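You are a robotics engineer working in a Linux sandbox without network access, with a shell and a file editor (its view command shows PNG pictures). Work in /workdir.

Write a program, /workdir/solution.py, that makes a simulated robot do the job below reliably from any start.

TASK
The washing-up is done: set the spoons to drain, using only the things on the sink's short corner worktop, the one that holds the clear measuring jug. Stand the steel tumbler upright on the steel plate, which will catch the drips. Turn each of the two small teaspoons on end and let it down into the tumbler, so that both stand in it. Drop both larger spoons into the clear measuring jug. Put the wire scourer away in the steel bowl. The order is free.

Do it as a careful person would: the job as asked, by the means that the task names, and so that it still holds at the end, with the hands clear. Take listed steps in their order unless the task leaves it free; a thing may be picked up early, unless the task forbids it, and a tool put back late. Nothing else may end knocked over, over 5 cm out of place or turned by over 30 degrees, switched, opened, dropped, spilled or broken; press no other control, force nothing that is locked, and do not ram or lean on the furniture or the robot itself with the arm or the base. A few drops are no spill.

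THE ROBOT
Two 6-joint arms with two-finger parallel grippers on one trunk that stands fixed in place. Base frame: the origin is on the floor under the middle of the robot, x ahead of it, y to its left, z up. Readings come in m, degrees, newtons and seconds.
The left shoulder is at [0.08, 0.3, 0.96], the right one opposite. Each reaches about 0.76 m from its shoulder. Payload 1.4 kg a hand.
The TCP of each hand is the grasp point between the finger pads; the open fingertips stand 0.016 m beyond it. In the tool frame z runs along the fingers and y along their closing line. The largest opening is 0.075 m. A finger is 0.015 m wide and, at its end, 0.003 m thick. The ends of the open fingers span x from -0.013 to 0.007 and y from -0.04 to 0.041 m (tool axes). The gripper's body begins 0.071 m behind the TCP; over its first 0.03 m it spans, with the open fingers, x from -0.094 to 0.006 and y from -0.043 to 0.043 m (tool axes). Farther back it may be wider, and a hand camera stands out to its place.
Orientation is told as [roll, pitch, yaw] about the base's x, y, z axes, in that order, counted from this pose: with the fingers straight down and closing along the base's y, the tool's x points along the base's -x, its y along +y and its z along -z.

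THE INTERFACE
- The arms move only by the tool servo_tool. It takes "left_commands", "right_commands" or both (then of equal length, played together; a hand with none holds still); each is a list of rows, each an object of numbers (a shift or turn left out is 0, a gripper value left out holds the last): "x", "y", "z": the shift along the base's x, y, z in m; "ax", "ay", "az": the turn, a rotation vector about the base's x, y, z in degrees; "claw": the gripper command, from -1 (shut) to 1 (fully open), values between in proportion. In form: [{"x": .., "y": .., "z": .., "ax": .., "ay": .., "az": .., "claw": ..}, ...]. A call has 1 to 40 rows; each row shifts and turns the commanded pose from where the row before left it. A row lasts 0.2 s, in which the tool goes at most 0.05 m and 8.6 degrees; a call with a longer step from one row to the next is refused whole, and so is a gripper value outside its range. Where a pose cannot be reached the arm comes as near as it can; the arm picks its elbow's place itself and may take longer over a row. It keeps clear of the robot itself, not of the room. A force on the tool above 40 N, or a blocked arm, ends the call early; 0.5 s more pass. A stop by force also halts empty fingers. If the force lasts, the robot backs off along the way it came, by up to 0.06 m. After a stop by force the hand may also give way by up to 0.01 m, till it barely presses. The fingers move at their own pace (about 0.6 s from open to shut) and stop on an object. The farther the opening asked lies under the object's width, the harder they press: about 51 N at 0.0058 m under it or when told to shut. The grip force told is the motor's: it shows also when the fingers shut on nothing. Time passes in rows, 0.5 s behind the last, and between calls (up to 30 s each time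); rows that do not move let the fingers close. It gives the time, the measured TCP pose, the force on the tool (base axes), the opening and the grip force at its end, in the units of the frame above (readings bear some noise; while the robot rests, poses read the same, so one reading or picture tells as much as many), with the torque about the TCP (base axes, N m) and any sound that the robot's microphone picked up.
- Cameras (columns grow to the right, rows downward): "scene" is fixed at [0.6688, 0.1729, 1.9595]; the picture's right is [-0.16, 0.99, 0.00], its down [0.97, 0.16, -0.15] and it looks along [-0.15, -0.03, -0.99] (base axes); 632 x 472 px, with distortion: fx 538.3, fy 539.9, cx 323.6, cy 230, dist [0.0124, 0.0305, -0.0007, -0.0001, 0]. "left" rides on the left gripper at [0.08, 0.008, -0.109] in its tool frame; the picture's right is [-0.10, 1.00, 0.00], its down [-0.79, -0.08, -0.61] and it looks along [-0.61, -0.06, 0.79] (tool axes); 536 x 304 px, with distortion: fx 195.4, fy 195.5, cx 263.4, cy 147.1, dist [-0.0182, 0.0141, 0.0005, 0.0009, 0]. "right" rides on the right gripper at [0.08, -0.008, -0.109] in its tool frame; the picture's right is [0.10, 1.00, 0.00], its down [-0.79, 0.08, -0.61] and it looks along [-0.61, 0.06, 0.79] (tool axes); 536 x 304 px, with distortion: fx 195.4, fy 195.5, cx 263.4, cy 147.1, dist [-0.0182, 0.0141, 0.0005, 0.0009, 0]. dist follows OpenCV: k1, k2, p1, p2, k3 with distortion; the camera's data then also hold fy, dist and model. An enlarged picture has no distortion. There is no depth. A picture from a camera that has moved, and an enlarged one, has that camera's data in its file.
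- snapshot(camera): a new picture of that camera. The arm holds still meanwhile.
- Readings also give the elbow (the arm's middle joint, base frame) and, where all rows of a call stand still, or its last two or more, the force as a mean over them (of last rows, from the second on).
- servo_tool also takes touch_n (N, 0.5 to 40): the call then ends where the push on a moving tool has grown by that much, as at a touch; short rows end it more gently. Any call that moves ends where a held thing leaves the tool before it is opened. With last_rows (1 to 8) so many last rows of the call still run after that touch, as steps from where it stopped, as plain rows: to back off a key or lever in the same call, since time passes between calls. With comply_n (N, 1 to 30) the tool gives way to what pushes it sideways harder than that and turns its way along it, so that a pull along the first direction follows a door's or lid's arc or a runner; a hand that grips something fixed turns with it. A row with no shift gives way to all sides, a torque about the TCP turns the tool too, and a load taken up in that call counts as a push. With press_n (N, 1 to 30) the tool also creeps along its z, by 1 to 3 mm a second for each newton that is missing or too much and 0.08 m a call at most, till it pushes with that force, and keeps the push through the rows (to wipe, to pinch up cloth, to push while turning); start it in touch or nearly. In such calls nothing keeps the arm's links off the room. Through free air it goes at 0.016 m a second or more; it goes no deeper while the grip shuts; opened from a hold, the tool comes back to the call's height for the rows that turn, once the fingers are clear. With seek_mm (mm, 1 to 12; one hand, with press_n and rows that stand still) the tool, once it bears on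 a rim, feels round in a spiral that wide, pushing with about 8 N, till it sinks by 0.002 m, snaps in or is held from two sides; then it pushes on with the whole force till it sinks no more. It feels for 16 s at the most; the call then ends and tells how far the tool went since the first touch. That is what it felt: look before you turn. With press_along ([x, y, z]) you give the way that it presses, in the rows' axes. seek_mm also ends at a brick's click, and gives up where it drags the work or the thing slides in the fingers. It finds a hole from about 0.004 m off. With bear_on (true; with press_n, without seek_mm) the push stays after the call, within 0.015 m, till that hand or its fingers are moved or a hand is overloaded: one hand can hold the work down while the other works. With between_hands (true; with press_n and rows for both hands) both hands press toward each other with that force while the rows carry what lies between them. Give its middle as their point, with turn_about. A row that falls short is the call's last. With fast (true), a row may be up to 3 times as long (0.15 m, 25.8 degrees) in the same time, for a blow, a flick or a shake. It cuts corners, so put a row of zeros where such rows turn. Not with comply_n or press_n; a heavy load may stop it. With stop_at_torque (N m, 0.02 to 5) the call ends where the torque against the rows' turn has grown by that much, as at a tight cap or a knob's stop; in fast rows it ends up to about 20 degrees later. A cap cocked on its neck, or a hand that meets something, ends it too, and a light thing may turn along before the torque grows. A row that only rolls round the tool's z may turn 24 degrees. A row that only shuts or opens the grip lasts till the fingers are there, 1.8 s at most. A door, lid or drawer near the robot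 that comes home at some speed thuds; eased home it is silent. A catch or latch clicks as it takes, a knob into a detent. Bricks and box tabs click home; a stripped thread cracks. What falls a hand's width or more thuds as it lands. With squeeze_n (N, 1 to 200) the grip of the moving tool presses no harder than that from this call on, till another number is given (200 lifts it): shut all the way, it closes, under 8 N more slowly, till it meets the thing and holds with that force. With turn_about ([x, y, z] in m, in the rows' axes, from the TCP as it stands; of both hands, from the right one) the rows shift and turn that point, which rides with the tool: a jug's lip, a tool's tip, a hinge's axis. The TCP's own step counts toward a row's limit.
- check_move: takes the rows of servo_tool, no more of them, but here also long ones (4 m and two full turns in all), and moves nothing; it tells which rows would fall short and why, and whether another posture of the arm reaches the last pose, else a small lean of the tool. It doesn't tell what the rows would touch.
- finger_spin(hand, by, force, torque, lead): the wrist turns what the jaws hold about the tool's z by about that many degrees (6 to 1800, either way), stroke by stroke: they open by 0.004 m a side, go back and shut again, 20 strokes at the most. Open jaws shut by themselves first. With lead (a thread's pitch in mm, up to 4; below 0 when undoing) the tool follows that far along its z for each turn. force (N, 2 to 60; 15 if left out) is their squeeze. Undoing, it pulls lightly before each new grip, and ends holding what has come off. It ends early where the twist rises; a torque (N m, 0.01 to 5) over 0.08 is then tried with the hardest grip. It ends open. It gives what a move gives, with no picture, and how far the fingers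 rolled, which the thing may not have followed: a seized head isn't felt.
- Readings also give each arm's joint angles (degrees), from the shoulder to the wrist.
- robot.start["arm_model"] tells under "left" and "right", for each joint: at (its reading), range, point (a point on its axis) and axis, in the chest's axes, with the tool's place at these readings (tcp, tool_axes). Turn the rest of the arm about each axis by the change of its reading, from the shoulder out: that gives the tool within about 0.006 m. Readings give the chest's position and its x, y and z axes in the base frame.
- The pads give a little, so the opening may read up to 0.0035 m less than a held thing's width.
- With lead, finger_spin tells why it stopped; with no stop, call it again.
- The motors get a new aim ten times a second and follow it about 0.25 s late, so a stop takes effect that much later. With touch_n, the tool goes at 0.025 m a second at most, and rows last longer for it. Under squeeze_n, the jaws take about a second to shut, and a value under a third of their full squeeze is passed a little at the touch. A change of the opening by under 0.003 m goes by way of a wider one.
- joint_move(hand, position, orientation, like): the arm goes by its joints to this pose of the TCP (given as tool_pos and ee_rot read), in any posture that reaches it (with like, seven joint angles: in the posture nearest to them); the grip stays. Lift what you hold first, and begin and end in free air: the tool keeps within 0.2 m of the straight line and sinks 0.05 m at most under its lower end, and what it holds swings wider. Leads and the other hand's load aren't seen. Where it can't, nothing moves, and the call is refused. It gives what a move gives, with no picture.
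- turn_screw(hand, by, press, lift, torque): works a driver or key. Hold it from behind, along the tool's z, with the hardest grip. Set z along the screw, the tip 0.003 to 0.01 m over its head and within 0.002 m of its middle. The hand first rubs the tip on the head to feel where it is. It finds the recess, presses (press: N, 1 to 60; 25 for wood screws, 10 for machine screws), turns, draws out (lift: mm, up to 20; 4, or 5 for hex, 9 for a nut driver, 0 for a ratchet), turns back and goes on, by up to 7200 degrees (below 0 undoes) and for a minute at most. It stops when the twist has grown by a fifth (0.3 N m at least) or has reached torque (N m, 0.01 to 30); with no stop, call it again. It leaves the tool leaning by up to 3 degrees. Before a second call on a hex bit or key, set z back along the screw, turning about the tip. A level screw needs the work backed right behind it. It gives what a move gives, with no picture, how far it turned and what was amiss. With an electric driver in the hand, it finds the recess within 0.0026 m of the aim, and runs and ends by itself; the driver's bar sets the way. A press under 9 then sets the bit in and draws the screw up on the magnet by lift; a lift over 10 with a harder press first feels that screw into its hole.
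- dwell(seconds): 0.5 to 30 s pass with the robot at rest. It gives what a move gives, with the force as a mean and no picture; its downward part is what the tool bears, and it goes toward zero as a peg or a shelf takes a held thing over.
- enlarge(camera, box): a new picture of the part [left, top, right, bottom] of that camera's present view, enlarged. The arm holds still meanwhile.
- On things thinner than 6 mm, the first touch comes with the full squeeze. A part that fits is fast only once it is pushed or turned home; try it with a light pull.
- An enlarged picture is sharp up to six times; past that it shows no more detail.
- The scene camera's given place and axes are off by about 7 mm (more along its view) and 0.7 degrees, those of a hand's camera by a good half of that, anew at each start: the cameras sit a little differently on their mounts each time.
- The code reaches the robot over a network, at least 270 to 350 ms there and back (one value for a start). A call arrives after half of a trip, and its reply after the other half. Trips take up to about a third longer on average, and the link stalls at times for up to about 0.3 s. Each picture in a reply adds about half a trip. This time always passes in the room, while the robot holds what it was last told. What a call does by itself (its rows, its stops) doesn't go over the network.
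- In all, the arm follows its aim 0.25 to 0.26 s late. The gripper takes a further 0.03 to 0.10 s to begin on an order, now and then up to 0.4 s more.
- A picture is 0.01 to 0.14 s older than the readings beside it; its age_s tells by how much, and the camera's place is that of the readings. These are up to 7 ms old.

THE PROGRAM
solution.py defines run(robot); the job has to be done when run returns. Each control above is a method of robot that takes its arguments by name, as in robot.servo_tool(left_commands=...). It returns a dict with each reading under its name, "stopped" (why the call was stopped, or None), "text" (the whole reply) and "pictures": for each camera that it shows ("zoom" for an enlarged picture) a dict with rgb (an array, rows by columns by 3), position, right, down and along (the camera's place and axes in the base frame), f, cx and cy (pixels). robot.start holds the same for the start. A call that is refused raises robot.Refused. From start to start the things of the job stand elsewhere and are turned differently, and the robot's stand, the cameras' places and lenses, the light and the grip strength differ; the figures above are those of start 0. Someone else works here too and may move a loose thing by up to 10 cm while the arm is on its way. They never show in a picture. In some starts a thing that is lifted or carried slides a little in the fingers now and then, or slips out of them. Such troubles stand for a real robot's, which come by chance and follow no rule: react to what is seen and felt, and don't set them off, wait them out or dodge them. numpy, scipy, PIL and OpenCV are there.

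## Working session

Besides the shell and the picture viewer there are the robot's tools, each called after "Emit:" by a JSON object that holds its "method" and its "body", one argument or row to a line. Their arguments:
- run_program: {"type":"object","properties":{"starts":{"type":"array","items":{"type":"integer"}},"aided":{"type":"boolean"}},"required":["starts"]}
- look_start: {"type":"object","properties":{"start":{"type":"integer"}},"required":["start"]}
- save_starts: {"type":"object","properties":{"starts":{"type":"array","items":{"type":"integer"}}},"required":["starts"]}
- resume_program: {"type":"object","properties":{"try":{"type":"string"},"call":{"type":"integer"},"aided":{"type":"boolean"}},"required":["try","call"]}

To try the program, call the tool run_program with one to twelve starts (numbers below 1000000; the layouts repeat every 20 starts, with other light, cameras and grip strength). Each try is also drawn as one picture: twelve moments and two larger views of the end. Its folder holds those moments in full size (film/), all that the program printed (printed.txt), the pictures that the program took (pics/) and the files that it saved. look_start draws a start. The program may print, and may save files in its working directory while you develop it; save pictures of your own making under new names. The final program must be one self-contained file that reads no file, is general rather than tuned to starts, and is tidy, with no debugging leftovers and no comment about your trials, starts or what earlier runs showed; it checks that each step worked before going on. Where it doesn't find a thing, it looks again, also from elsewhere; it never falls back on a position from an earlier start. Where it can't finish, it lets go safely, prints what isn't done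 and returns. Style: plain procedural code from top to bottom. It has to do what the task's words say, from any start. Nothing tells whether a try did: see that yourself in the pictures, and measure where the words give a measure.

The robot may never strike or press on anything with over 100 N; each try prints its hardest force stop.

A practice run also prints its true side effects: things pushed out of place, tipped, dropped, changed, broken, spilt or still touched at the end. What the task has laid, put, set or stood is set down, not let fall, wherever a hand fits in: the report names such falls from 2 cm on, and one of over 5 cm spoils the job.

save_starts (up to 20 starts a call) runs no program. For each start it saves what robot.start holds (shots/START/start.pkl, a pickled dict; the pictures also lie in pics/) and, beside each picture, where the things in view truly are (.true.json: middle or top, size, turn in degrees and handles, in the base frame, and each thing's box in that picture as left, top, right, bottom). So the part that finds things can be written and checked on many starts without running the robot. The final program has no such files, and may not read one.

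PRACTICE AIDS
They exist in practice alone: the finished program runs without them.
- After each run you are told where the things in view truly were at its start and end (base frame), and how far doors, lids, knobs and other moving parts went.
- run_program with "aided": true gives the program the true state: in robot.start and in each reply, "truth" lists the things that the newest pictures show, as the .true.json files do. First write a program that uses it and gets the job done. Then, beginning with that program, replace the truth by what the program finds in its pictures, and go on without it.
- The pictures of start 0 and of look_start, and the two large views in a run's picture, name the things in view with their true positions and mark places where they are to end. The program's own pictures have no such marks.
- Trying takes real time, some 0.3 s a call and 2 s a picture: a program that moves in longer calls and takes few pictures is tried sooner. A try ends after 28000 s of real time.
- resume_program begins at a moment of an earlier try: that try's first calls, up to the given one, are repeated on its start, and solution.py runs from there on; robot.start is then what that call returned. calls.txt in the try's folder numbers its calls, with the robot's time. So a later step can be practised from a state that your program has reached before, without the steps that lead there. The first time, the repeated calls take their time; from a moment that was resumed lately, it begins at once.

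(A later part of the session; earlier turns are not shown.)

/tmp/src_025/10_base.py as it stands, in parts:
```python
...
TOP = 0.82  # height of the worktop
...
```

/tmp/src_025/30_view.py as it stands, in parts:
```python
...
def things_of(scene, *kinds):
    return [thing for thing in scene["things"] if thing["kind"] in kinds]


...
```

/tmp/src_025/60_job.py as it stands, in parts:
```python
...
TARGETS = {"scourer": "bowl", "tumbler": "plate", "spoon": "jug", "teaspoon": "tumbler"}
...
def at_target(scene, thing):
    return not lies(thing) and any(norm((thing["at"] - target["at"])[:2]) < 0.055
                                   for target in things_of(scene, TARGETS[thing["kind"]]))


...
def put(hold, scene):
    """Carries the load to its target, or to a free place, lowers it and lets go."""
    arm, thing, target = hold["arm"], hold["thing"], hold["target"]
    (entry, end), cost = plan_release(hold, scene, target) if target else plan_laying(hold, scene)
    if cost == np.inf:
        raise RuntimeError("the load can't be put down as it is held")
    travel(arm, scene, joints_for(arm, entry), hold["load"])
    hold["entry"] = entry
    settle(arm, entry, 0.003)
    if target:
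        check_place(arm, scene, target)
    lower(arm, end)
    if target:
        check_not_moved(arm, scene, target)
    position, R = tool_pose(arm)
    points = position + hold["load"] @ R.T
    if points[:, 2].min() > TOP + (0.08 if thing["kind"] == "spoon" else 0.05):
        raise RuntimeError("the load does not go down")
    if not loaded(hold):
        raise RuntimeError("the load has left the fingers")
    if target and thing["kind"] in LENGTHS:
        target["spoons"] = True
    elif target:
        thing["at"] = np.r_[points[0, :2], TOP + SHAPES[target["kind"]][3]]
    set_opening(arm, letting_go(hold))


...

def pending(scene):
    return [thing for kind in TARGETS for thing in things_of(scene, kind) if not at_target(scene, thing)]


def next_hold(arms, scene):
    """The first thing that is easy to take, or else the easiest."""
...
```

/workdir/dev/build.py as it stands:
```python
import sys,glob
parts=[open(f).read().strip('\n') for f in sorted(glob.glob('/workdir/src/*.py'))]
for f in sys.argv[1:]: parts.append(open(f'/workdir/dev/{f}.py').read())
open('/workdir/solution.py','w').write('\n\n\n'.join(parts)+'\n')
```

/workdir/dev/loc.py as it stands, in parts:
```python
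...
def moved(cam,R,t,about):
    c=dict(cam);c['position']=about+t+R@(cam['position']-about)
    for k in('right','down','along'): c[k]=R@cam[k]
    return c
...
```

```bash
cd /workdir && cat > /tmp/ord.py <<'EOF'
import glob,re,collections,numpy as np
S=collections.defaultdict(list)
for f in sorted(glob.glob('/workdir/runs/*/out.txt')):
    d=f.split('/')[-2]
    if int(d[:3])<13: continue
    first={};h=None;lines=open(f).read().splitlines();seen=set()
    for i,line in enumerate(lines):
        if line.startswith('HOLD'):
            w=line.split();h=(w[1],int(w[w.index('end')+1]),'RELAY' in line)
        m=re.match(r'LOWER .*gap (-?\d+)',line)
        if m and h and h[0] in('spoon','teaspoon') and not h[2]:
            gap=int(m.group(1));k=h[0]
            nxt=[l for l in lines[i+1:i+4] if l.startswith('PRINT put')]
            if k in first:
                if k not in seen: S[k,first[k],h[1]].append(gap);seen.add(k)
            else:
                S[k,0,h[1]].append(gap)
                if not nxt: first[k]=h[1]
            h=None
for k in sorted(S): print(k,len(S[k]),sorted(S[k]))
EOF
python3 /tmp/ord.py; sed -n '/^def spoon_points/,/^def /p;/^def things_of/,/^def /p' src/30_view.py
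```

```text
('spoon', -1, -1) 24 [9, 9, 12, 13, 13, 14, 14, 14, 15, 15, 15, 16, 16, 16, 16, 17, 17, 19, 52, 54, 55, 73, 78, 80]
('spoon', -1, 1) 17 [21, 24, 24, 24, 25, 25, 25, 25, 25, 26, 27, 36, 37, 37, 39, 61, 97]
('spoon', 0, -1) 44 [-2, 8, 10, 10, 11, 12, 13, 14, 14, 14, 14, 14, 14, 14, 15, 15, 15, 15, 15, 15, 15, 15, 15, 15, 16, 16, 16, 16, 16, 16, 16, 16, 16, 16, 16, 16, 17, 17, 17, 17, 18, 18, 157, 168]
('spoon', 0, 1) 22 [22, 22, 22, 22, 23, 23, 23, 24, 24, 24, 24, 25, 25, 25, 25, 25, 26, 26, 26, 26, 26, 38]
('spoon', 1, -1) 11 [11, 13, 13, 15, 15, 15, 16, 16, 16, 16, 21]
('spoon', 1, 1) 11 [20, 21, 23, 25, 25, 25, 25, 25, 26, 26, 36]
('teaspoon', -1, -1) 23 [9, 10, 10, 12, 12, 12, 12, 13, 13, 13, 14, 14, 14, 14, 14, 14, 14, 14, 14, 15, 24, 28, 35]
('teaspoon', -1, 1) 25 [13, 13, 13, 13, 13, 13, 14, 14, 14, 14, 14, 15, 17, 18, 18, 19, 19, 20, 20, 20, 20, 21, 22, 24, 27]
('teaspoon', 0, -1) 48 [2, 4, 8, 11, 11, 11, 11, 12, 12, 12, 12, 12, 13, 13, 13, 13, 13, 13, 13, 13, 13, 13, 13, 13, 13, 13, 13, 14, 14, 14, 14, 14, 14, 14, 14, 14, 14, 14, 14, 14, 14, 15, 15, 15, 15, 15, 15, 15]
('teaspoon', 0, 1) 16 [8, 10, 12, 12, 13, 13, 13, 14, 15, 18, 18, 20, 20, 20, 21, 21]
('teaspoon', 1, -1) 10 [12, 14, 14, 14, 14, 14, 15, 15, 36, 143]
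('teaspoon', 1, 1) 6 [12, 14, 14, 14, 33, 34]
def spoon_points(kind, share, side=0.0, face_down=False):
    """Points of a spoon in its own frame: x from its middle toward the bowl, z above the worktop."""
    width, height = np.interp(share, *SPOON_WIDTH), np.interp(share, *SPOON_HEIGHT)
    if face_down:
        width, height = np.minimum(width, 0.88 * width + 0.004), 0.072 + 0.053 * share - height
    return LENGTHS[kind] * vector(share - 0.5, side * width, height)


def spoon_outline(spoon):
def things_of(scene, *kinds):
    return [thing for thing in scene["things"] if thing["kind"] in kinds]


def apart_from(scene, thing):
```

```bash
cd /workdir && python3 - <<'EOF'
s=open('src/60_job.py').read()
old='''def pending(scene):
    return [thing for kind in TARGETS for thing in things_of(scene, kind) if not at_target(scene, thing)]
'''
new='''def pending(scene):
    """What is still to be moved. A spoon that will go in bowl first leads, since it leaves more room in the jug."""
    things = sorted(scene["things"], key=lambda thing: thing["kind"] == "spoon" and np.cos(thing["yaw"]))
    return [thing for kind in TARGETS for thing in things if thing["kind"] == kind and not at_target(scene, thing)]
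'''
assert old in s;s=s.replace(old,new)
old='''    if points[:, 2].min() > TOP + (0.08 if thing["kind"] == "spoon" else 0.05):
'''
new='''    highest = 0.05 if thing["kind"] != "spoon" else 0.105 if hold["end"] > 0 else 0.08
    if points[:, 2].min() > TOP + highest:
'''
assert old in s;s=s.replace(old,new)
open('src/60_job.py','w').write(s)
EOF
awk 'length>122' src/*.py; python3 dev/build.py wrap e6
```

```text
(no output)
```

Emit:
{"method": "run_program", "body": {
  "starts": [137,138,118,122,157,110,166,163],
  "aided": true
}}

```text
start 137: the program ran to its end; ended at 666 s after 353 calls; force stops 0; side effects: none; picture: runs/038_start137/film.png
truly, at the start (base frame, m): steel tumbler middle [0.505, 0.391, 0.866], turned -177.0 degrees; steel dinner plate middle [0.784, 0.38, 0.83], turned 151.0 degrees; teaspoon middle [0.4, 0.416, 0.827], turned -118.0 degrees; tumbler top [0.505, 0.391, 0.824], turned -177.0 degrees; teaspoon middle [0.472, 0.248, 0.827], turned -177.0 degrees; spoon middle [0.478, 0.18, 0.829], turned 0.0 degrees; measuring jug middle [0.768, 0.123, 0.892], turned -178.0 degrees; spoon middle [0.416, 0.096, 0.829], turned -169.0 degrees; steel scourer middle [0.491, -0.053, 0.837], turned 117.0 degrees; used steel bowl middle [0.634, -0.062, 0.845], turned -6.0 degrees; sink unit cupboard door middle [0.374, 0.218, 0.47], turned to 0.0 degrees (shut 0.0, open 94.0)
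truly, at the end (base frame, m): steel tumbler middle [0.768, 0.375, 0.87], turned 148.0 degrees; steel dinner plate middle [0.784, 0.38, 0.83], turned 151.0 degrees; teaspoon middle [0.779, 0.377, 0.89], turned -171.0 degrees; teaspoon middle [0.784, 0.376, 0.891], turned -175.0 degrees; spoon middle [0.783, 0.118, 0.905], turned -68.0 degrees; measuring jug middle [0.769, 0.122, 0.892], turned -178.0 degrees; spoon middle [0.799, 0.117, 0.907], turned 157.0 degrees; steel scourer middle [0.643, -0.057, 0.841], turned 111.0 degrees; used steel bowl middle [0.634, -0.062, 0.845], turned -6.0 degrees
truly, parts that move: sink unit cupboard door turns from 0 (shut) to 94 (open) degrees: 0 at the start, 0 to 0 on the way, 0 at the end; tap spout turns from 0 (shut) to 60 (open) degrees: 0 at the start, 0 to 0 on the way, 0 at the end
The job is done.

start 138: the program ran to its end; ended at 669 s after 330 calls; force stops 0; side effects: none; picture: runs/038_start138/film.png
truly, at the start (base frame, m): steel tumbler middle [0.491, 0.43, 0.866], turned -171.0 degrees; steel dinner plate middle [0.721, 0.387, 0.83], turned -145.0 degrees; teaspoon middle [0.462, 0.314, 0.827], turned -159.0 degrees; tumbler top [0.491, 0.43, 0.824], turned -171.0 degrees; teaspoon middle [0.45, 0.23, 0.827], turned 0.0 degrees; spoon middle [0.478, 0.18, 0.829], turned 0.0 degrees; measuring jug middle [0.805, 0.123, 0.892], turned -111.0 degrees; spoon middle [0.42, 0.004, 0.829], turned 1.0 degrees; steel scourer middle [0.445, -0.088, 0.837], turned 56.0 degrees; used steel bowl middle [0.617, -0.05, 0.845], turned -116.0 degrees; sink unit cupboard door middle [0.374, 0.218, 0.47], turned to 0.0 degrees (shut 0.0, open 94.0)
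truly, at the end (base frame, m): steel tumbler middle [0.722, 0.385, 0.87], turned 169.0 degrees; steel dinner plate middle [0.721, 0.387, 0.83], turned -145.0 degrees; teaspoon middle [0.736, 0.386, 0.89], turned -168.0 degrees; tumbler top [0.722, 0.385, 0.828], turned 169.0 degrees; teaspoon middle [0.729, 0.385, 0.891], turned 9.0 degrees; spoon middle [0.801, 0.142, 0.902], turned 173.0 degrees; measuring jug middle [0.805, 0.123, 0.892], turned -111.0 degrees; spoon middle [0.805, 0.141, 0.903], turned 170.0 degrees; steel scourer middle [0.626, -0.046, 0.841], turned 53.0 degrees; used steel bowl middle [0.617, -0.05, 0.845], turned -116.0 degrees
truly, parts that move: sink unit cupboard door turns from 0 (shut) to 94 (open) degrees: 0 at the start, 0 to 0 on the way, 0 at the end; tap spout turns from 0 (shut) to 60 (open) degrees: 0 at the start, 0 to 0 on the way, 0 at the end
The job is done.

start 118: the program ran to its end; ended at 699 s after 347 calls; force stops 0; side effects: none; picture: runs/038_start118/film.png
truly, at the start (base frame, m): steel tumbler middle [0.491, 0.43, 0.866], turned -171.0 degrees; steel dinner plate middle [0.721, 0.387, 0.83], turned -145.0 degrees; teaspoon middle [0.462, 0.314, 0.827], turned -159.0 degrees; tumbler top [0.491, 0.43, 0.824], turned -171.0 degrees; teaspoon middle [0.45, 0.23, 0.827], turned 0.0 degrees; spoon middle [0.478, 0.18, 0.829], turned 0.0 degrees; measuring jug middle [0.805, 0.123, 0.892], turned -111.0 degrees; spoon middle [0.42, 0.004, 0.829], turned 1.0 degrees; steel scourer middle [0.445, -0.088, 0.837], turned 56.0 degrees; used steel bowl middle [0.617, -0.05, 0.845], turned -116.0 degrees; sink unit cupboard door middle [0.374, 0.218, 0.47], turned to 0.0 degrees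 (shut 0.0, open 94.0)
truly, at the end (base frame, m): steel tumbler middle [0.721, 0.388, 0.87], turned 170.0 degrees; steel dinner plate middle [0.721, 0.387, 0.83], turned -145.0 degrees; teaspoon middle [0.736, 0.389, 0.891], turned -171.0 degrees; tumbler top [0.721, 0.388, 0.828], turned 170.0 degrees; teaspoon middle [0.73, 0.382, 0.891], turned 0.0 degrees; spoon middle [0.812, 0.154, 0.905], turned 157.0 degrees; measuring jug middle [0.806, 0.124, 0.892], turned -111.0 degrees; spoon middle [0.801, 0.14, 0.902], turned 168.0 degrees; steel scourer middle [0.626, -0.045, 0.841], turned 52.0 degrees; used steel bowl middle [0.617, -0.05, 0.845], turned -116.0 degrees
truly, parts that move: sink unit cupboard door turns from 0 (shut) to 94 (open) degrees: 0 at the start, 0 to 0 on the way, 0 at the end; tap spout turns from 0 (shut) to 60 (open) degrees: 0 at the start, 0 to 0 on the way, 0 at the end
put: the left arm stopped: stopped in row 19 (left hand): the held thing left the tool; the commanded pose is now the measured one
The job is done.

start 122: the program ran to its end; ended at 724 s after 359 calls; force stops 0; side effects: none; picture: runs/038_start122/film.png
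truly, at the start (base frame, m): steel tumbler middle [0.431, 0.386, 0.866], turned 33.0 degrees; steel dinner plate middle [0.65, 0.346, 0.83], turned 94.0 degrees; teaspoon middle [0.416, 0.306, 0.827], turned -2.0 degrees; teaspoon middle [0.452, 0.243, 0.827], turned 7.0 degrees; spoon middle [0.478, 0.18, 0.829], turned 0.0 degrees; measuring jug middle [0.79, 0.102, 0.892], turned 86.0 degrees; spoon middle [0.458, 0.017, 0.829], turned -99.0 degrees; steel scourer middle [0.369, -0.032, 0.837], turned 94.0 degrees; used steel bowl middle [0.586, -0.008, 0.845], turned -178.0 degrees; sink unit cupboard door middle [0.374, 0.218, 0.47], turned to 0.0 degrees (shut 0.0, open 94.0)
truly, at the end (base frame, m): steel tumbler middle [0.652, 0.346, 0.87], turned 22.0 degrees; steel dinner plate middle [0.65, 0.346, 0.83], turned 94.0 degrees; teaspoon middle [0.659, 0.346, 0.891], turned -2.0 degrees; teaspoon middle [0.673, 0.35, 0.893], turned -9.0 degrees; spoon middle [0.746, 0.088, 0.916], turned 125.0 degrees; measuring jug middle [0.79, 0.101, 0.892], turned 86.0 degrees; spoon middle [0.792, 0.081, 0.904], turned -21.0 degrees; steel scourer middle [0.595, -0.012, 0.841], turned 111.0 degrees; used steel bowl middle [0.586, -0.008, 0.845], turned -178.0 degrees
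truly, parts that move: sink unit cupboard door turns from 0 (shut) to 94 (open) degrees: 0 at the start, 0 to 0 on the way, 0 at the end
take: the tumbler no longer shows where it was
Not done: a teaspoon could not be found.

start 157: the program ran to its end; ended at 661 s after 320 calls; force stops 0; side effects: none; picture: runs/038_start157/film.png
truly, at the start (base frame, m): steel tumbler middle [0.505, 0.391, 0.866], turned -177.0 degrees; steel dinner plate middle [0.784, 0.38, 0.83], turned 151.0 degrees; teaspoon middle [0.4, 0.416, 0.827], turned -118.0 degrees; tumbler top [0.505, 0.391, 0.824], turned -177.0 degrees; teaspoon middle [0.472, 0.248, 0.827], turned -177.0 degrees; spoon middle [0.478, 0.18, 0.829], turned 0.0 degrees; measuring jug middle [0.768, 0.123, 0.892], turned -178.0 degrees; spoon middle [0.416, 0.096, 0.829], turned -169.0 degrees; steel scourer middle [0.491, -0.053, 0.837], turned 117.0 degrees; used steel bowl middle [0.634, -0.062, 0.845], turned -6.0 degrees; sink unit cupboard door middle [0.374, 0.218, 0.47], turned to 0.0 degrees (shut 0.0, open 94.0)
truly, at the end (base frame, m): steel tumbler middle [0.752, 0.376, 0.87], turned 159.0 degrees; steel dinner plate middle [0.784, 0.38, 0.83], turned 151.0 degrees; teaspoon middle [0.763, 0.382, 0.889], turned -161.0 degrees; tumbler top [0.752, 0.376, 0.828], turned 159.0 degrees; teaspoon middle [0.772, 0.378, 0.893], turned -175.0 degrees; spoon middle [0.78, 0.116, 0.905], turned -62.0 degrees; measuring jug middle [0.769, 0.122, 0.892], turned -178.0 degrees; spoon middle [0.796, 0.112, 0.907], turned 149.0 degrees; steel scourer middle [0.643, -0.057, 0.841], turned 111.0 degrees; used steel bowl middle [0.634, -0.062, 0.845], turned -6.0 degrees
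truly, parts that move: sink unit cupboard door turns from 0 (shut) to 94 (open) degrees: 0 at the start, 0 to 0 on the way, 0 at the end; tap spout turns from 0 (shut) to 60 (open) degrees: 0 at the start, 0 to 0 on the way, 0 at the end
The job is done.

start 110: the program ran to its end; ended at 747 s after 374 calls; force stops 0; side effects: none; picture: runs/038_start110/film.png
truly, at the start (base frame, m): steel tumbler middle [0.383, 0.415, 0.866], turned 131.0 degrees; steel dinner plate middle [0.723, 0.389, 0.83], turned 66.0 degrees; teaspoon middle [0.498, 0.314, 0.827], turned 179.0 degrees; tumbler top [0.383, 0.415, 0.824], turned 131.0 degrees; teaspoon middle [0.45, 0.23, 0.827], turned 0.0 degrees; spoon middle [0.453, 0.152, 0.829], turned -7.0 degrees; measuring jug middle [0.773, 0.137, 0.892], turned -94.0 degrees; spoon middle [0.423, 0.039, 0.829], turned -178.0 degrees; steel scourer middle [0.367, -0.081, 0.837], turned 149.0 degrees; used steel bowl middle [0.654, -0.085, 0.845], turned -173.0 degrees; sink unit cupboard door middle [0.374, 0.218, 0.47], turned to 0.0 degrees (shut 0.0, open 94.0)
truly, at the end (base frame, m): steel tumbler middle [0.718, 0.389, 0.87], turned 117.0 degrees; steel dinner plate middle [0.723, 0.389, 0.83], turned 66.0 degrees; teaspoon middle [0.733, 0.393, 0.891], turned -172.0 degrees; tumbler top [0.718, 0.389, 0.828], turned 117.0 degrees; teaspoon middle [0.724, 0.39, 0.891], turned 16.0 degrees; spoon middle [0.778, 0.15, 0.905], turned -38.0 degrees; measuring jug middle [0.773, 0.138, 0.892], turned -94.0 degrees; spoon middle [0.796, 0.148, 0.909], turned 172.0 degrees; steel scourer middle [0.664, -0.083, 0.841], turned 133.0 degrees; used steel bowl middle [0.654, -0.085, 0.845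], turned -173.0 degrees
truly, parts that move: sink unit cupboard door turns from 0 (shut) to 94 (open) degrees: 0 at the start, 0 to 0 on the way, 0 at the end; tap spout turns from 0 (shut) to 60 (open) degrees: 0 at the start, 0 to 0 on the way, 0 at the end; tap lever turns from 0 (shut) to 40 (open) degrees: 0 at the start, 0 to 0 on the way, 0 at the end
take: the teaspoon no longer shows where it was
put: the tumbler no longer shows where it was
The job is done.

start 166: the program ran to its end; ended at 636 s after 315 calls; force stops 0; side effects: none; picture: runs/038_start166/film.png
truly, at the start (base frame, m): steel tumbler middle [0.508, 0.461, 0.866], turned 15.0 degrees; steel dinner plate middle [0.783, 0.393, 0.83], turned 91.0 degrees; teaspoon middle [0.404, 0.411, 0.827], turned 86.0 degrees; tumbler top [0.508, 0.461, 0.824], turned 15.0 degrees; teaspoon middle [0.491, 0.304, 0.827], turned 61.0 degrees; spoon middle [0.478, 0.18, 0.829], turned 0.0 degrees; measuring jug middle [0.705, 0.14, 0.892], turned 0.0 degrees; spoon middle [0.432, 0.066, 0.829], turned 5.0 degrees; steel scourer middle [0.365, -0.119, 0.837], turned -23.0 degrees; used steel bowl middle [0.712, -0.063, 0.845], turned 20.0 degrees; sink unit cupboard door middle [0.374, 0.218, 0.47], turned to 0.0 degrees (shut 0.0, open 94.0)
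truly, at the end (base frame, m): steel tumbler middle [0.755, 0.387, 0.87], turned -57.0 degrees; steel dinner plate middle [0.783, 0.393, 0.83], turned 91.0 degrees; teaspoon middle [0.768, 0.39, 0.892], turned -175.0 degrees; tumbler top [0.755, 0.387, 0.828], turned -57.0 degrees; teaspoon middle [0.776, 0.386, 0.894], turned 23.0 degrees; spoon middle [0.688, 0.124, 0.906], turned -21.0 degrees; measuring jug middle [0.704, 0.14, 0.892], turned 0.0 degrees; spoon middle [0.694, 0.139, 0.905], turned -12.0 degrees; steel scourer middle [0.721, -0.055, 0.843], turned -32.0 degrees; used steel bowl middle [0.711, -0.062, 0.845], turned 22.0 degrees
truly, parts that move: sink unit cupboard door turns from 0 (shut) to 94 (open) degrees: 0 at the start, 0 to 0 on the way, 0 at the end; tap spout turns from 0 (shut) to 60 (open) degrees: 0 at the start, 0 to 0 on the way, 0 at the end; tap lever turns from 0 (shut) to 40 (open) degrees: 0 at the start, 0 to 0 on the way, 0 at the end
The job is done.

start 163: the program ran to its end; ended at 778 s after 388 calls; force stops 0; side effects: none; picture: runs/038_start163/film.png
truly, at the start (base frame, m): steel tumbler middle [0.415, 0.553, 0.866], turned -120.0 degrees; steel dinner plate middle [0.783, 0.495, 0.83], turned -146.0 degrees; teaspoon middle [0.468, 0.394, 0.827], turned 166.0 degrees; tumbler top [0.415, 0.553, 0.824], turned -120.0 degrees; teaspoon middle [0.45, 0.33, 0.827], turned 0.0 degrees; spoon middle [0.435, 0.273, 0.829], turned 179.0 degrees; measuring jug middle [0.773, 0.188, 0.892], turned 67.0 degrees; spoon middle [0.392, 0.176, 0.829], turned 158.0 degrees; steel scourer middle [0.415, 0.027, 0.837], turned 45.0 degrees; used steel bowl middle [0.589, 0.036, 0.845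], turned -171.0 degrees; sink unit cupboard door middle [0.374, 0.318, 0.47], turned to 0.0 degrees (shut 0.0, open 94.0); tap spout middle [0.797, -0.31, 1.092], turned to 0.0 degrees (shut 0.0, open 60.0)
truly, at the end (base frame, m): steel tumbler middle [0.75, 0.484, 0.87], turned -165.0 degrees; steel dinner plate middle [0.783, 0.495, 0.83], turned -146.0 degrees; teaspoon middle [0.764, 0.486, 0.893], turned -166.0 degrees; teaspoon middle [0.772, 0.488, 0.893], turned 25.0 degrees; spoon middle [0.786, 0.172, 0.908], turned 173.0 degrees; measuring jug middle [0.773, 0.188, 0.892], turned 67.0 degrees; spoon middle [0.778, 0.168, 0.905], turned 155.0 degrees; steel scourer middle [0.602, 0.03, 0.845], turned 54.0 degrees; used steel bowl middle [0.589, 0.036, 0.845], turned -171.0 degrees
truly, parts that move: sink unit cupboard door turns from 0 (shut) to 94 (open) degrees: 0 at the start, 0 to 0 on the way, 0 at the end; tap spout turns from 0 (shut) to 60 (open) degrees: 0 at the start, 0 to 0 on the way, 0 at the end
put: the left arm stopped: stopped in row 2 (left hand): the held thing left the tool; the commanded pose is now the measured one
put: the left arm stopped: stopped in row 17 (left hand): the held thing left the tool; the commanded pose is now the measured one
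take: the teaspoon no longer shows where it was
The job is done.
```

```bash
cd /workdir && grep "^SURVEY\|^HOLD\|change\|^PRINT\|^LOWER\|^MOVED\|^LOOKED" runs/038_start122/out.txt | cut -c1-260; sed -n '/^def change_in/,/^def /p;/^def lacking/,/^def /p' src/30_view.py
```

```text
SURVEY pla[634, 350]0.90 bow[570, -2]0.90 jug[773, 90]0.71 tum[416, 393]0.95 sco[349, -22]0.63 tea[435, 250]0.82 spo[461, 187]0.82 tea[399, 313]0.82 spo[441, 24]0.78 {'spoon': 0, 'teaspoon': 0} {} n12 t6.7
SURVEY pla[634, 350]0.90 bow[570, -2]0.90 jug[773, 90]0.71 tum[416, 393]0.95 sco[349, -22]0.63 tea[435, 250]0.82 spo[461, 187]0.82 tea[399, 313]0.82 spo[441, 24]0.78 {'spoon': 0, 'teaspoon': 0} {} n37 t77.5
   changes [('jug', 0), ('tumbler', 0)]
LOOKED left 6 [-0.03  0.29 -1.12  3.54 -0.26 -0.7   1.23] 9 9 n37 t77.5
HOLD scourer left cost 0.0/1.6 beta 70 end -1 lever 0.027 width 0.0380  n37 t77.5
LOWER -0/3 -1/3 1/4 1/5 -2/3 err [-1.  1. -2.] gap 9  entry off [ 5. -4.  0.] low -12 tilt 20 n58 t130.7
SURVEY pla[634, 350]0.90 bow[570, -2]0.90 jug[773, 90]0.71 tum[416, 393]0.95 sco[579, -4]0.66 tea[435, 250]0.82 spo[461, 187]0.82 tea[399, 313]0.82 spo[441, 24]0.79 {'spoon': 0, 'teaspoon': 0} {} n74 t143.6
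   changes [('jug', 0), ('tumbler', 0)]
HOLD tumbler left cost 0.0/0.0 beta 30 end -1 lever 0.053 width 0.0660  n74 t143.6
LOWER -2/0 0/2 5/7 err [ 2. -1.  5.] gap 7  entry off [-0. -0. -2.] low -3 tilt 1 n107 t203.9
SURVEY pla[634, 350]0.90 bow[570, -2]0.90 jug[773, 90]0.71 tum[638, 351]0.64 sco[579, -4]0.67 tea[435, 250]0.82 spo[461, 187]0.82 tea[399, 313]0.80 spo[441, 24]0.79 {'spoon': 0, 'teaspoon': 0} {} n123 t217.5
   changes [('jug', 0), ('tumbler', 523)]
HOLD spoon left cost 1.4/1.9 beta -20 end -1 lever 0.164 width 0.0389  n123 t217.5
LOWER -3/-15 -7/-21 3/-18 1/4 -1/3 0/3 3/6 1/7 -2/5 1/6 0/6 err [ 0. -0.  0.] gap 16  entry off [-5. -1. -0.] low -1 tilt 87/88 n150 t283.7
MOVED spoon [792.  81. 904.] tilt 54 from [768.  90. 932.] hand 0.116 n 153 t 287.6
   change jug 1517
SURVEY pla[634, 350]0.90 bow[570, -2]0.90 jug[773, 89]0.71 tum[638, 351]0.64 sco[579, -4]0.67 tea[435, 250]0.82 spo[461, 187]0.82 tea[399, 313]0.80 {'spoon': 1, 'teaspoon': 0} {'spoon': 328} n166 t298.2
   changes [('jug', 1517), ('tumbler', 0)]
HOLD spoon left cost 0.9/2.4 beta -20 end -1 lever 0.164 width 0.0389  n166 t298.2
LOWER -8/-18 2/-16 -4/-2 -9/-17 0/-17 1/4 2/6 -1/6 1/6 -2/4 1/6 1/6 -1/5 err [-1. -2. -1.] gap 15  entry off [-3.  2. -4.] low -5 tilt 90/89 n199 t380.0
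   change jug 1023
SURVEY pla[634, 350]0.90 bow[570, -2]0.90 jug[773, 89]0.70 tum[638, 351]0.64 sco[579, -4]0.67 tea[435, 250]0.82 tea[399, 313]0.80 {'spoon': 2, 'teaspoon': 0} {'spoon': 144} n215 t394.6
   changes [('jug', 1023), ('tumbler', 0)]
HOLD teaspoon left cost 1.1/1.4 beta -10 end -1 lever 0.119 width 0.0288  n215 t394.6
LOWER 0/5 1/6 -0/6 1/6 -1/6 -0/5 0/5 -1/4 err [-1. -0. -1.] gap 13  entry off [-2. -3.  2.] low 2 tilt 78/78 n239 t450.4
   change tumbler 316
SURVEY pla[634, 350]0.90 bow[570, -2]0.90 jug[773, 89]0.71 tum[638, 351]0.45 sco[579, -4]0.67 tea[399, 313]0.80 {'spoon': 2, 'teaspoon': 1} {'spoon': 144, 'teaspoon': 12} n255 t464.8
   changes [('jug', 0), ('tumbler', 316)]
HOLD teaspoon left cost 0.5/0.8 beta 0 end -1 lever 0.115 width 0.0288  n255 t464.8
LOWER 5/6 1/7 -1/7 -1/6 -0/6 -0/5 0/5 -0/5 -1/4 0/5 err [-0. -0.  0.] gap 14  entry off [-1. -2.  1.] low -0 tilt 78/78 n281 t530.0
SURVEY pla[634, 350]0.90 bow[570, -2]0.90 jug[773, 89]0.71 sco[579, -4]0.66 {'spoon': 2, 'teaspoon': 1} {'spoon': 144, 'teaspoon': 12} n297 t543.4
   changes [('jug', 0)]
SURVEY pla[634, 350]0.90 bow[570, -2]0.90 jug[773, 89]0.70 sco[579, -4]0.66 tum[396, -24]0.48 {'spoon': 2, 'teaspoon': 1} {'spoon': 144, 'teaspoon': 12} n320 t606.7
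   changes [('jug', 0), ('tumbler', 0)]
LOOKED left 17 [-0.17  0.63 -0.11  2.9  -0.27 -0.97  0.81] 4 5 n320 t606.7
HOLD tumbler left cost 0.0/0.0 beta 25 end -1 lever 0.063 width 0.0660  n320 t606.7
PRINT take: the tumbler no longer shows where it was n323 t645.7
SURVEY pla[634, 350]0.90 bow[570, -2]0.90 jug[773, 89]0.70 sco[579, -4]0.66 {'spoon': 2, 'teaspoon': 1} {'spoon': 144, 'teaspoon': 12} n336 t655.8
   changes [('jug', 0)]
SURVEY pla[634, 350]0.90 bow[570, -2]0.90 jug[773, 89]0.70 sco[579, -4]0.66 tum[646, 352]0.48 {'spoon': 2, 'teaspoon': 1} {'spoon': 144, 'teaspoon': 12} n359 t718.4
   changes [('jug', 0), ('tumbler', 0)]
LOOKED left 23 [-0.18  0.81 -0.18  2.96 -0.27 -0.96  0.85] 4 5 n359 t718.4
PRINT Not done: a teaspoon could not be found. n359 t718.4
def lacking(scene):
    """The kinds of which a thing is neither seen nor known to be put away."""
    return [kind for kind in LEAST_SCORES
            if len(things_of(scene, kind)) + scene["put away"].get(kind, 0) < (2 if kind in LENGTHS else 1)]


def find_things(view, scene, earlier):
def change_in(view, earlier, vessel):
    """The area in which the vessel looks different than in an earlier view."""
    _, rim, height, _ = SHAPES[vessel["kind"]]
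    mouth = covered(view, ring(vessel["at"] + height * UP, rim))
    return np.sum(norm(view["edges"] - earlier["edges"])[mouth] > 0.6) * CELL ** 2


def standing_spoon(kind, vessel, lean, first_share):
```

```bash
cd /workdir && for k in jug tumbler; do echo $k; grep -h "   change $k" runs/0[123]*/out.txt | awk '{print $3}' | sort -n | tr '\n' ' ' | cut -c1-400; echo; done; python3 - <<'EOF'
import glob,re
for k in('jug','tumbler'):
    v=[]
    for f in glob.glob('/workdir/runs/0[123]*/out.txt'):
        L=open(f).read().splitlines()
        for i,l in enumerate(L):
            if l.startswith('   changes') and not any(x.startswith('   change '+k) for x in L[max(0,i-3):i]):
                m=re.search(r"\('%s', (\d+)\)"%k,l)
                if m: v.append(int(m.group(1)))
    v.sort();print(k,len(v),'zeros',v.count(0),[x for x in v if x>0][:150])
EOF
```

```text
jug
0 598 792 820 844 920 963 982 997 1006 1023 1080 1089 1116 1121 1148 1151 1163 1177 1187 1203 1222 1234 1241 1244 1249 1260 1270 1277 1280 1282 1289 1303 1307 1315 1318 1325 1342 1363 1365 1387 1399 1408 1420 1424 1430 1434 1438 1446 1449 1449 1450 1451 1459 1463 1463 1471 1472 1475 1478 1478 1478 1496 1500 1504 1514 1517 1520 1526 1530 1543 1543 1543 1544 1568 1586 1592 1599 1605 1605 1611 1615 1

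tumbler
175 235 236 253 254 255 261 272 280 291 304 307 307 308 313 316 324 325 327 328 335 339 340 346 347 349 356 356 368 369 376 377 377 379 393 394 395 396 397 398 403 404 408 409 412 415 416 417 418 421 423 426 427 429 431 436 437 437 438 441 441 444 444 445 445 446 446 454 458 461 469 477 482 482 492 497 501 506 509 511 511 515 517 522 527 528 532 538 540 541 546 563 564 577 578 579 582 584 588 592 

jug 598 zeros 496 [1, 1, 1, 1, 1, 1, 1, 1, 1, 1, 1, 1, 1, 1, 1, 1, 2, 2, 2, 2, 2, 2, 2, 2, 2, 3, 3, 3, 3, 3, 3, 3, 4, 4, 4, 4, 4, 4, 5, 5, 5, 5, 5, 5, 5, 5, 5, 6, 6, 6, 7, 7, 7, 8, 9, 9, 9, 9, 10, 10, 11, 12, 13, 14, 14, 14, 15, 17, 19, 21, 28, 29, 31, 33, 34, 38, 41, 52, 57, 57, 59, 65, 72, 84, 102, 125, 187, 277, 286, 544, 644, 1015, 2060, 2473, 2732, 3215, 3371, 3573, 3865, 4617, 4762, 5703]
tumbler 592 zeros 439 [1, 1, 1, 1, 1, 1, 1, 1, 1, 1, 1, 2, 2, 2, 2, 2, 2, 2, 3, 3, 4, 4, 12, 13, 13, 16, 18, 20, 22, 22, 24, 25, 33, 130, 300, 309, 326, 404, 452, 461, 486, 491, 513, 519, 523, 528, 537, 543, 544, 545, 545, 546, 546, 549, 551, 555, 564, 570, 570, 572, 574, 576, 586, 586, 591, 592, 592, 592, 607, 608, 609, 611, 634, 646, 652, 655, 657, 657, 658, 659, 671, 689, 705, 727, 728, 742, 743, 756, 764, 765, 767, 767, 769, 772, 785, 797, 802, 805, 813, 820, 831, 840, 890, 906, 921, 970, 1003, 1007, 1024, 1121, 1151, 1160, 1164, 1175, 1179, 1207, 1224, 1269, 1293, 1296, 1299, 1300, 1301, 1310, 1324, 1338, 1341, 1369, 1376, 1385, 1423, 1427, 1437, 1445, 1460, 1475, 1566, 1666, 1673, 1685, 1704, 1738, 1806, 1818, 1847, 1917, 1936, 1960, 1979, 2008]
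```

```bash
cd /workdir && sed -n '150,476p' src/30_view.py
```

```text
    if kind == "tumbler":
        return agreement(view["lines"], outline, doubled(AROUND))
    match = agreement(view["edges"], outline, -AROUND)
    return np.maximum(match, -0.5 * match)


def vessel_score(view, kind, place, foot):
    outline = vessel_outline(view, kind, place, foot)
    return vessel_match(view, kind, outline).sum(-1) / np.maximum(look_up(view["seen"], outline).sum(-1), 50)


def lying_outline(view, place):
    """The cells round a tumbler that lies on its side at (x, y, yaw), with its rim toward the yaw."""
    foot, rim, height, _ = SHAPES["tumbler"]
    along, across = np.clip(np.sqrt(2) * AROUND, -1, 1).T[..., None]
    middle, axis = vector(place[..., :1], place[..., 1:2], TOP + (foot + rim) / 2), level(place[..., 2:])
    side = unit(np.cross(view["eye"] - middle, axis))
    facing = np.sign(np.sum((view["eye"] - middle) * axis, -1, keepdims=True))
    outward_of_axis = across * side + facing * along * np.sqrt(1 - across ** 2) * np.cross(side, axis)
    return flatten(view, middle + along * height / 2 * axis + (foot + rim + along * (rim - foot)) / 2 * outward_of_axis)


def lying_score(view, place):
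    """The outline has to match, and what is inside it has to be brighter than the worktop."""
    loop = lying_outline(view, place)
    match, inner = contrast(view, loop), 0.7 * loop + 0.3 * loop.mean(-2, keepdims=True)
    bright = np.mean(look_up(view["light"], inner) > np.log(100), -1)
    return bright * np.maximum(match, -0.5 * match).sum(-1) / np.maximum(look_up(view["seen"], loop).sum(-1), 70)


def climb(score, place, steps):
    """Searches round a place in finer and finer steps; gives the best place and its score."""
    offsets = combinations(*[np.arange(-2, 3)] * len(steps)).T * steps
    for scale in (1, 0.5, 0.25):
        places = place + offsets * scale
        values = score(places)
        place = places[np.argmax(values)]
    return place, float(values.max())


def cell_points(view, height):
    """For each cell, the point at this height that shows there."""
    return raise_to(view, (GRID[..., :2] - CORNER) / CELL, height)


def sweep(field, loop, directions):
    """The mean agreement of a field with directions along a loop round (0, 0), for the loop shifted to each cell."""
    cells = np.rint(loop).astype(int)
    reach = np.abs(cells).max()
    kernel = np.zeros((2 * reach + 1, 2 * reach + 1, 2), np.float32)
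    np.add.at(kernel, tuple((cells + reach).T), directions / len(loop))
    return sum(cv2.filter2D(field[..., k], -1, kernel[..., k], borderType=cv2.BORDER_CONSTANT) for k in (0, 1))


def peaks(values, count, apart):
    """Indices of the highest values, each some cells from the others."""
    values, found = values.copy(), []
    for _ in range(count):
        i, j = np.unravel_index(np.argmax(values), values.shape)
        if values[i, j] <= 0:
            break
        found.append((i, j))
        values[max(i - apart, 0):i + apart + 1, max(j - apart, 0):j + apart + 1] = 0
    return found


def covered(view, points, cells=4):
    """The cells on and near the convex shape that the points span."""
    mask = np.zeros(GRID.shape[:2], np.uint8)
    hull = cv2.convexHull(np.clip(flatten(view, points.reshape(-1, 3)), -3000, 3000)[:, ::-1].astype(np.int32))
    cv2.fillConvexPoly(mask, hull, 1)
    cv2.polylines(mask, [hull], True, 1, 2 * cells + 1)
    return mask > 0


def without(view, mask):
    keep = ~mask[..., None]
    return dict(view, edges=view["edges"] * keep, lines=view["lines"] * keep, seen=view["seen"] & ~mask)


def silhouette(view, thing):
    """The cells that a thing covers."""
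    kind, at = thing["kind"], thing["at"]
    if kind in LENGTHS:
        return covered(view, spoon_outline(thing)[SPOON_BOWL], 3) | covered(view, spoon_outline(thing)[~SPOON_BOWL], 3)
    if thing.get("lying"):
        return covered(view, body_points(thing))
    foot_radius, rim_radius, height, _ = SHAPES[kind]
    mask = covered(view, np.array([ring(at, foot_radius), ring(at + height * UP, rim_radius)]))
    if kind == "jug":
        for low, high in (((0.05, -0.014, 0.03), (0.103, 0.014, 0.135)), ((-0.073, -0.02, 0.12), (-0.04, 0.02, 0.145))):
            mask |= covered(view, at + combinations(*zip(low, high)).T @ about(2, thing["yaw"]).T)
    return mask


def find_bounds(view):
    """The wall on the left, the worktop's front edge and the sink's rim on the right, each as a line."""
    bounds = {}
    for name, axis, sign, places, span in (("wall", 1, 1, (0.4, 0.71), (0.35, 0.9)),
                                           ("front", 0, -1, (0.17, 0.45), (-0.1, 0.45)),
                                           ("sink", 1, -1, (-0.24, 0.1), (0.45, 0.85))):
        place, slope = combinations(np.arange(*places, CELL), np.arange(-0.03, 0.031, 0.005))
        along = np.arange(*span, 0.005)
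        across = place[:, None] + slope[:, None] * along
        cells = (vector(*((across, along) if axis == 0 else (along, across))) - CORNER) / CELL
        step = 6 * np.eye(2)[axis]
        rise = sign * (look_up(view["light"], cells + step) - look_up(view["light"], cells - step))
        values = (sign * look_up(view["edges"][..., axis], cells) * np.clip(rise, 0, 0.8)).mean(1)
        if name == "sink":
            values *= place > place[values > 0.6 * values.max()].max() - 0.015
        bounds[name] = (place[np.argmax(values)], slope[np.argmax(values)])
    return bounds


def inside_by(bounds, name, points):
    """How far points lie on the worktop's side of one of its bounds."""
    place, slope = bounds[name]
    x, y = points[..., 0], points[..., 1]
    if name == "front":
        return x - place - slope * y
    return place + slope * x - y if name == "wall" else y - place - slope * x


def on_worktop(bounds, points, margin):
    return np.all([inside_by(bounds, name, points) > margin for name in bounds], axis=0)


def find_vessel(view, bounds, kind, foot=TOP, near=None, radius=0.0):
    """The best match for an upright vessel, anywhere or near a point."""
    rim = vessel_outline(view, kind, np.r_[view["eye"][:2], 1], foot)
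    points = cell_points(view, foot + SHAPES[kind][2])
    allowed = on_worktop(bounds, points, SHAPES[kind][0] - 0.02)
    if near is not None:
        allowed &= norm(points[..., :2] - near[:2]) < radius
    values = sweep(view["lines"] if kind == "tumbler" else doubled(view["edges"]), rim - rim.mean(0), doubled(AROUND))
    best = {"kind": kind, "at": np.zeros(3), "yaw": 0.0, "score": 0.0}
    for index in peaks(values * allowed, 8, 3):
        place = np.r_[points[index][:2], 1]
        place, score = climb(lambda p: vessel_score(view, kind, p, foot), place, [0.0012, 0.0012, 0.012])
        if score > best["score"]:
            best.update(at=np.r_[place[:2], foot], scale=place[2], score=score)
    if kind == "jug":
        best["yaw"] = find_handle(view, best)
    return best


def find_handle(view, jug):
    """The direction of the jug's handle, by its two sides and the spout opposite."""
    def sides(loop):
        match = contrast(view, flatten(view, jug["at"] + loop @ back(about(2, yaw))))
        return vector(match[:, 1:11].mean(1), match[:, 13:23].mean(1))

    yaw = np.arange(0, 360, 2) * DEG
    reach, side = np.linspace(0.064, 0.098, 12), np.linspace(0.032, -0.032, 24)
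    handle = np.max([sides(np.vstack([vector(reach, -half, 0.125), vector(reach[::-1], half, 0.125)]))
                     for half in (0.0095, 0.011, 0.0125)], 0)
    spout = sides(vector(-0.072 + 0.68 * np.abs(side), side, SHAPES["jug"][2]))
    return yaw[np.argmax(handle.sum(1) + handle.min(1) + np.abs(spout).mean(1))]


def find_bowl(view, bounds):
    """The rims of bowl and jug look equally wide from above, but the bowl's is sharper and its inside brighter."""
    def likeness(thing):
        inside = covered(view, ring(thing["at"] + SHAPES["bowl"][2] * UP, 0.9 * SHAPES["bowl"][1]), 0)
        return thing["score"] + 0.5 * view["light"][inside].mean() if thing["score"] > LEAST_SCORES["bowl"] else 0

    first = find_vessel(view, bounds, "bowl")
    return max(first, find_vessel(without(view, silhouette(view, first)), bounds, "bowl"), key=likeness)


def find_tumbler(view, bounds):
    """The best match for the tumbler, upright or on its side; in that case its two long sides are looked for."""
    best = find_vessel(view, bounds, "tumbler")
    edges = cv2.resize(view["edges"], None, fx=0.5, fy=0.5, interpolation=cv2.INTER_AREA)
    points, yaws = cell_points(view, TOP + SHAPES["tumbler"][0])[::2, ::2], np.arange(0, 360, 6) * DEG
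    loops, sides = lying_outline(view, vector(*view["eye"][:2], yaws)) / 2, np.abs(AROUND[:, 1]) > 0.75
    values = np.array([sweep(edges, (loop - loop.mean(0))[sides], -outward(loop)[sides]) for loop in loops])
    for (i, j), half_turn in itertools.product(peaks(values.max(0) * on_worktop(bounds, points, 0.0), 8, 3), (0, np.pi)):
        place = np.r_[points[i, j, :2], yaws[np.argmax(values[:, i, j])] + half_turn]
        place, score = climb(lambda p: lying_score(view, p), place, [0.003, 0.003, 2 * DEG])
        if score > best["score"]:
            best = {"kind": "tumbler", "at": np.r_[place[:2], TOP], "yaw": place[2], "lying": True, "score": score}
    return best


def wires(view):
    """For each cell, how clearly strong edges run in all directions round it."""
    ex, ey = view["edges"][..., 0], view["edges"][..., 1]
    xx, yy, xy = blur(ex * ex, 3), blur(ey * ey, 3), blur(ex * ey, 3)
    return np.clip(((xx + yy) / 2 - np.sqrt((xx - yy) ** 2 / 4 + xy ** 2) - 0.05) / 0.11, 0, 1)


def find_scourer(view, bounds):
    """The scourer is a round patch of wires."""
    distance = norm(vector(np.arange(-46, 47)[:, None], np.arange(-46, 47))) * CELL
    body, around = (distance > 0.012) & (distance < 0.035), (distance > 0.038) & (distance < 0.046)
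    values = cv2.filter2D(wires(view), -1, (body / body.sum() - 0.7 * around / around.sum()).astype(np.float32))
    points = cell_points(view, TOP + 0.02)
    values *= on_worktop(bounds, points, -0.01)
    index = np.unravel_index(np.argmax(values), values.shape)
    return {"kind": "scourer", "at": np.r_[points[index][:2], TOP], "yaw": 0.0, "score": float(values[index])}


def fit_spoon(view, kind, oval, face_down):
    """The best match for a spoon whose bowl is near a point."""
    def spoon_at(place):
        middle = vector(place[..., 0], place[..., 1], TOP) - 0.34 * LENGTHS[kind] * level(place[..., 2])
        return {"kind": kind, "at": middle, "yaw": place[..., 2], "face_down": face_down}

    place = np.r_[oval[:2], 0]
    for shifts, turns in (([-0.001, 0.001], np.arange(360)), (np.arange(-0.004, 0.005, 0.002), np.arange(-8, 9))):
        places = place + combinations(shifts, shifts, turns * DEG).T
        place = places[np.argmax(spoon_score(view, spoon_at(places)))]
    place, score = climb(lambda p: spoon_score(view, spoon_at(p)), place, [0.001, 0.001, 0.5 * DEG])
    return dict(spoon_at(place), score=score)


def handle_runs_on(view, spoon):
    """Whether two straight edges go on past the end of the handle, as on a longer spoon."""
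    sides, across = np.array([-1, 1])[:, None, None], np.arange(0.001, 0.011, CELL)[:, None]
    along, axes = np.linspace(0.005, 0.03, 12), about(2, spoon["yaw"])
    cells = flatten(view, spoon["at"] + vector(-LENGTHS[spoon["kind"]] / 2 - along, sides * across, 0.005) @ axes.T)
    return agreement(view["edges"], cells, -sides[..., None] * axes[:2, 1]).mean(-1).max(-1).min() > 0.4


def find_spoons(view, bounds, earlier, dropped):
    """The spoons that lie flat, best first: ovals are looked for, then a handle on each.

    The places of earlier spoons are tried as well. A spoon that was dropped may lie face down.
    """
    def merit(spoon):
        return spoon_score(view, spoon) * (spoon["kind"] == "spoon" or not handle_runs_on(view, spoon))

    edges = cv2.resize(view["edges"], None, fx=0.5, fy=0.5, interpolation=cv2.INTER_AREA)
    points, found, spoons = cell_points(view, TOP + 0.01)[::2, ::2], [], []
    for kind, face_down in itertools.product(LENGTHS, {False, dropped}):
        half_axes = np.array([0.16, 0.103]) * LENGTHS[kind] * (0.93 if face_down else 1)
        ovals = [AROUND[::2] * half_axes / CELL / 2 @ about(2, yaw)[:2, :2].T for yaw in np.arange(0, 180, 20) * DEG]
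        values = np.max([sweep(edges, oval, -outward(oval)) for oval in ovals], 0) * on_worktop(bounds, points, -0.04)
        places = [points[index] for index in peaks(values, 12, 5)]
        places += [old["at"] + 0.34 * LENGTHS[kind] * level(old["yaw"]) for old in earlier if old["kind"] == kind]
        found += [fit_spoon(view, kind, place, face_down) for place in places]
    found = [spoon for spoon in found if on_worktop(bounds, spoon["at"], 0.014)]
    while found := [spoon for spoon in found if spoon_score(view, spoon) > LEAST_SCORES[spoon["kind"]]]:
        best = max(found, key=merit)
        if merit(best) == 0:
            break
        spoons.append(best)
        view = dict(view, edges=view["edges"] * ~silhouette(view, best)[..., None])
    return spoons


def things_of(scene, *kinds):
    return [thing for thing in scene["things"] if thing["kind"] in kinds]


def apart_from(scene, thing):
    return dict(scene, things=[other for other in scene["things"] if other is not thing])


def unexplained(view, scene, *spared):
    """The view with the known things blanked out, but for some kinds."""
    masks = [silhouette(view, thing) for thing in scene["things"] if thing["kind"] not in spared]
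    return without(view, np.any(masks, 0)) if masks else view


def lacking(scene):
    """The kinds of which a thing is neither seen nor known to be put away."""
    return [kind for kind in LEAST_SCORES
            if len(things_of(scene, kind)) + scene["put away"].get(kind, 0) < (2 if kind in LENGTHS else 1)]


def find_things(view, scene, earlier):
    """Adds the things that a top view shows and the scene lacks."""
    bounds = scene["bounds"]
    for kind in [kind for kind in SHAPES if kind in lacking(scene)]:
        rest = unexplained(view, scene, *{"scourer": ("plate", "bowl"), "tumbler": ("plate",)}.get(kind, ()))
        find = {"bowl": find_bowl, "tumbler": find_tumbler, "scourer": find_scourer}.get(kind)
        thing = find(rest, bounds) if find else find_vessel(rest, bounds, kind)
        if thing["score"] > LEAST_SCORES[kind]:
            scene["things"].append(thing)
    light_ground = [~on_worktop(bounds, GRID, 0.0)] + [silhouette(view, plate) for plate in things_of(scene, "plate")]
    rest = dict(unexplained(view, scene, "plate"), light_ground=np.any(light_ground, 0))
    for spoon in find_spoons(rest, bounds, earlier, any("lifted" in hold for hold in scene["failed"])):
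        if len(things_of(scene, spoon["kind"])) < 2:
            scene["things"].append(spoon)


def presence(view, thing):
    """How clearly a thing shows where it is expected.

    A spoon may mirror the dark gripper, and the arm may hide two thirds of a vessel's rim.
    """
    kind, at = thing["kind"], thing["at"]
    if kind in LENGTHS:
        match, seen = spoon_match(view, thing)
        return (max(match.sum(), np.abs(match).sum() - 0.27 * seen.sum()) + 2) / (seen.sum() + 4)
    if kind == "scourer":
        spot = covered(view, ring(at + 0.025 * UP, 0.022), 0) & view["seen"]
        return (wires(view)[spot].sum() + 100) / (spot.sum() + 200)
    if thing.get("lying"):
        match = contrast(view, lying_outline(view, np.r_[at[:2], thing["yaw"]]))
    else:
        match = vessel_match(view, kind, vessel_outline(view, kind, np.r_[at[:2], thing["scale"]], at[2]))
    return np.convolve(np.tile(match, 2), np.full(32, 1 / 32)).max()


def change_in(view, earlier, vessel):
    """The area in which the vessel looks different than in an earlier view."""
    _, rim, height, _ = SHAPES[vessel["kind"]]
    mouth = covered(view, ring(vessel["at"] + height * UP, rim))
    return np.sum(norm(view["edges"] - earlier["edges"])[mouth] > 0.6) * CELL ** 2


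def standing_spoon(kind, vessel, lean, first_share):
    """Points up a spoon that leans in this direction, from the edge of a vessel's floor over the opposite rim."""
    foot, rim, height, floor = SHAPES[vessel["kind"]]
    low, high = vector(-0.85 * foot, 0, floor), vector(0.92 * rim, 0, height)
    points = low + LENGTHS[kind] * np.arange(first_share, 1.01, 0.04)[:, None] * unit(high - low)
    return vessel["at"] + points @ back(about(2, lean))


def find_lean(view, earlier, kind, vessel):
    """The direction in which a spoon leans that has come into a vessel since an earlier view."""
    leans = np.arange(0, 360, 4) * DEG
    upper_ends = flatten(view, standing_spoon(kind, vessel, leans, 0.84))
    return leans[np.argmax(look_up(blur(norm(view["edges"] - earlier["edges"]), 2), upper_ends).mean(1))]
```

```bash
cd /workdir && cat dev/replay.py; python3 - <<'EOF'
import glob,re
v=[]
for f in sorted(glob.glob('/workdir/runs/0[123]*/out.txt')):
    s=[]
    for l in open(f):
        if l.startswith('SURVEY'):
            m=re.search(r'tum\[(\d+), (-?\d+)\]([\d.]+)',l);p=re.search(r'pla\[(\d+), (-?\d+)\]',l)
            if m and p and abs(int(m.group(1))-int(p.group(1)))<60 and abs(int(m.group(2))-int(p.group(2)))<60: s.append(float(m.group(3)))
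    if s: v.append((min(s),max(s),f.split('/')[-2]))
v.sort();print(len(v));print(v[:25])
EOF
```

```text
"""replay(run, upto, source=None): runs the run's own program on its logged replies, up to a call; returns (globals, traceback frames)."""
import sys,pickle,io,types
class Done(Exception): pass
def replay(run,upto,patch=None,source=None):
    L=pickle.load(open(run+'/log.pkl','rb'))
    src=source or open(run+'/solution.py').read().split('import pickle,traceback')[0]
    G={};exec(src,G)
    class R:
        start=L[0][2];n=0
        class Refused(Exception): pass
        def __getattr__(s,name):
            def call(**kw):
                R.n+=1
                if R.n>=upto: raise Done()
                assert L[R.n][0]==name,(R.n,name,L[R.n][0])
                return L[R.n][2]
            return call
    if patch: patch(G,R)
    try: G['run'](R())
    except Done:
        tb=sys.exc_info()[2];F={}
        while tb: F[tb.tb_frame.f_code.co_name]=tb.tb_frame.f_locals;tb=tb.tb_next
        return G,F
    return G,{}
81
[(0.42, 0.58, '015_start113'), (0.45, 0.64, '038_start122'), (0.45, 0.67, '018_start122'), (0.52, 0.72, '033_start162'), (0.53, 0.7, '018_start127'), (0.54, 0.75, '033_start167'), (0.55, 0.76, '024_start5'), (0.56, 0.73, '015_start116'), (0.56, 0.78, '024_start11'), (0.57, 0.75, '017_start138'), (0.57, 0.77, '013_start5'), (0.57, 0.79, '018_start126'), (0.58, 0.61, '013_start13'), (0.6, 0.73, '011_start10'), (0.6, 0.76, '014_start107'), (0.61, 0.78, '014_start109'), (0.61, 0.79, '024_start1'), (0.61, 0.8, '024_start7'), (0.62, 0.73, '011_start2'), (0.62, 0.74, '038_start138'), (0.62, 0.75, '013_start15'), (0.62, 0.78, '015_start112'), (0.63, 0.77, '017_start136'), (0.63, 0.78, '017_start132'), (0.63, 0.78, '038_start118')]
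```

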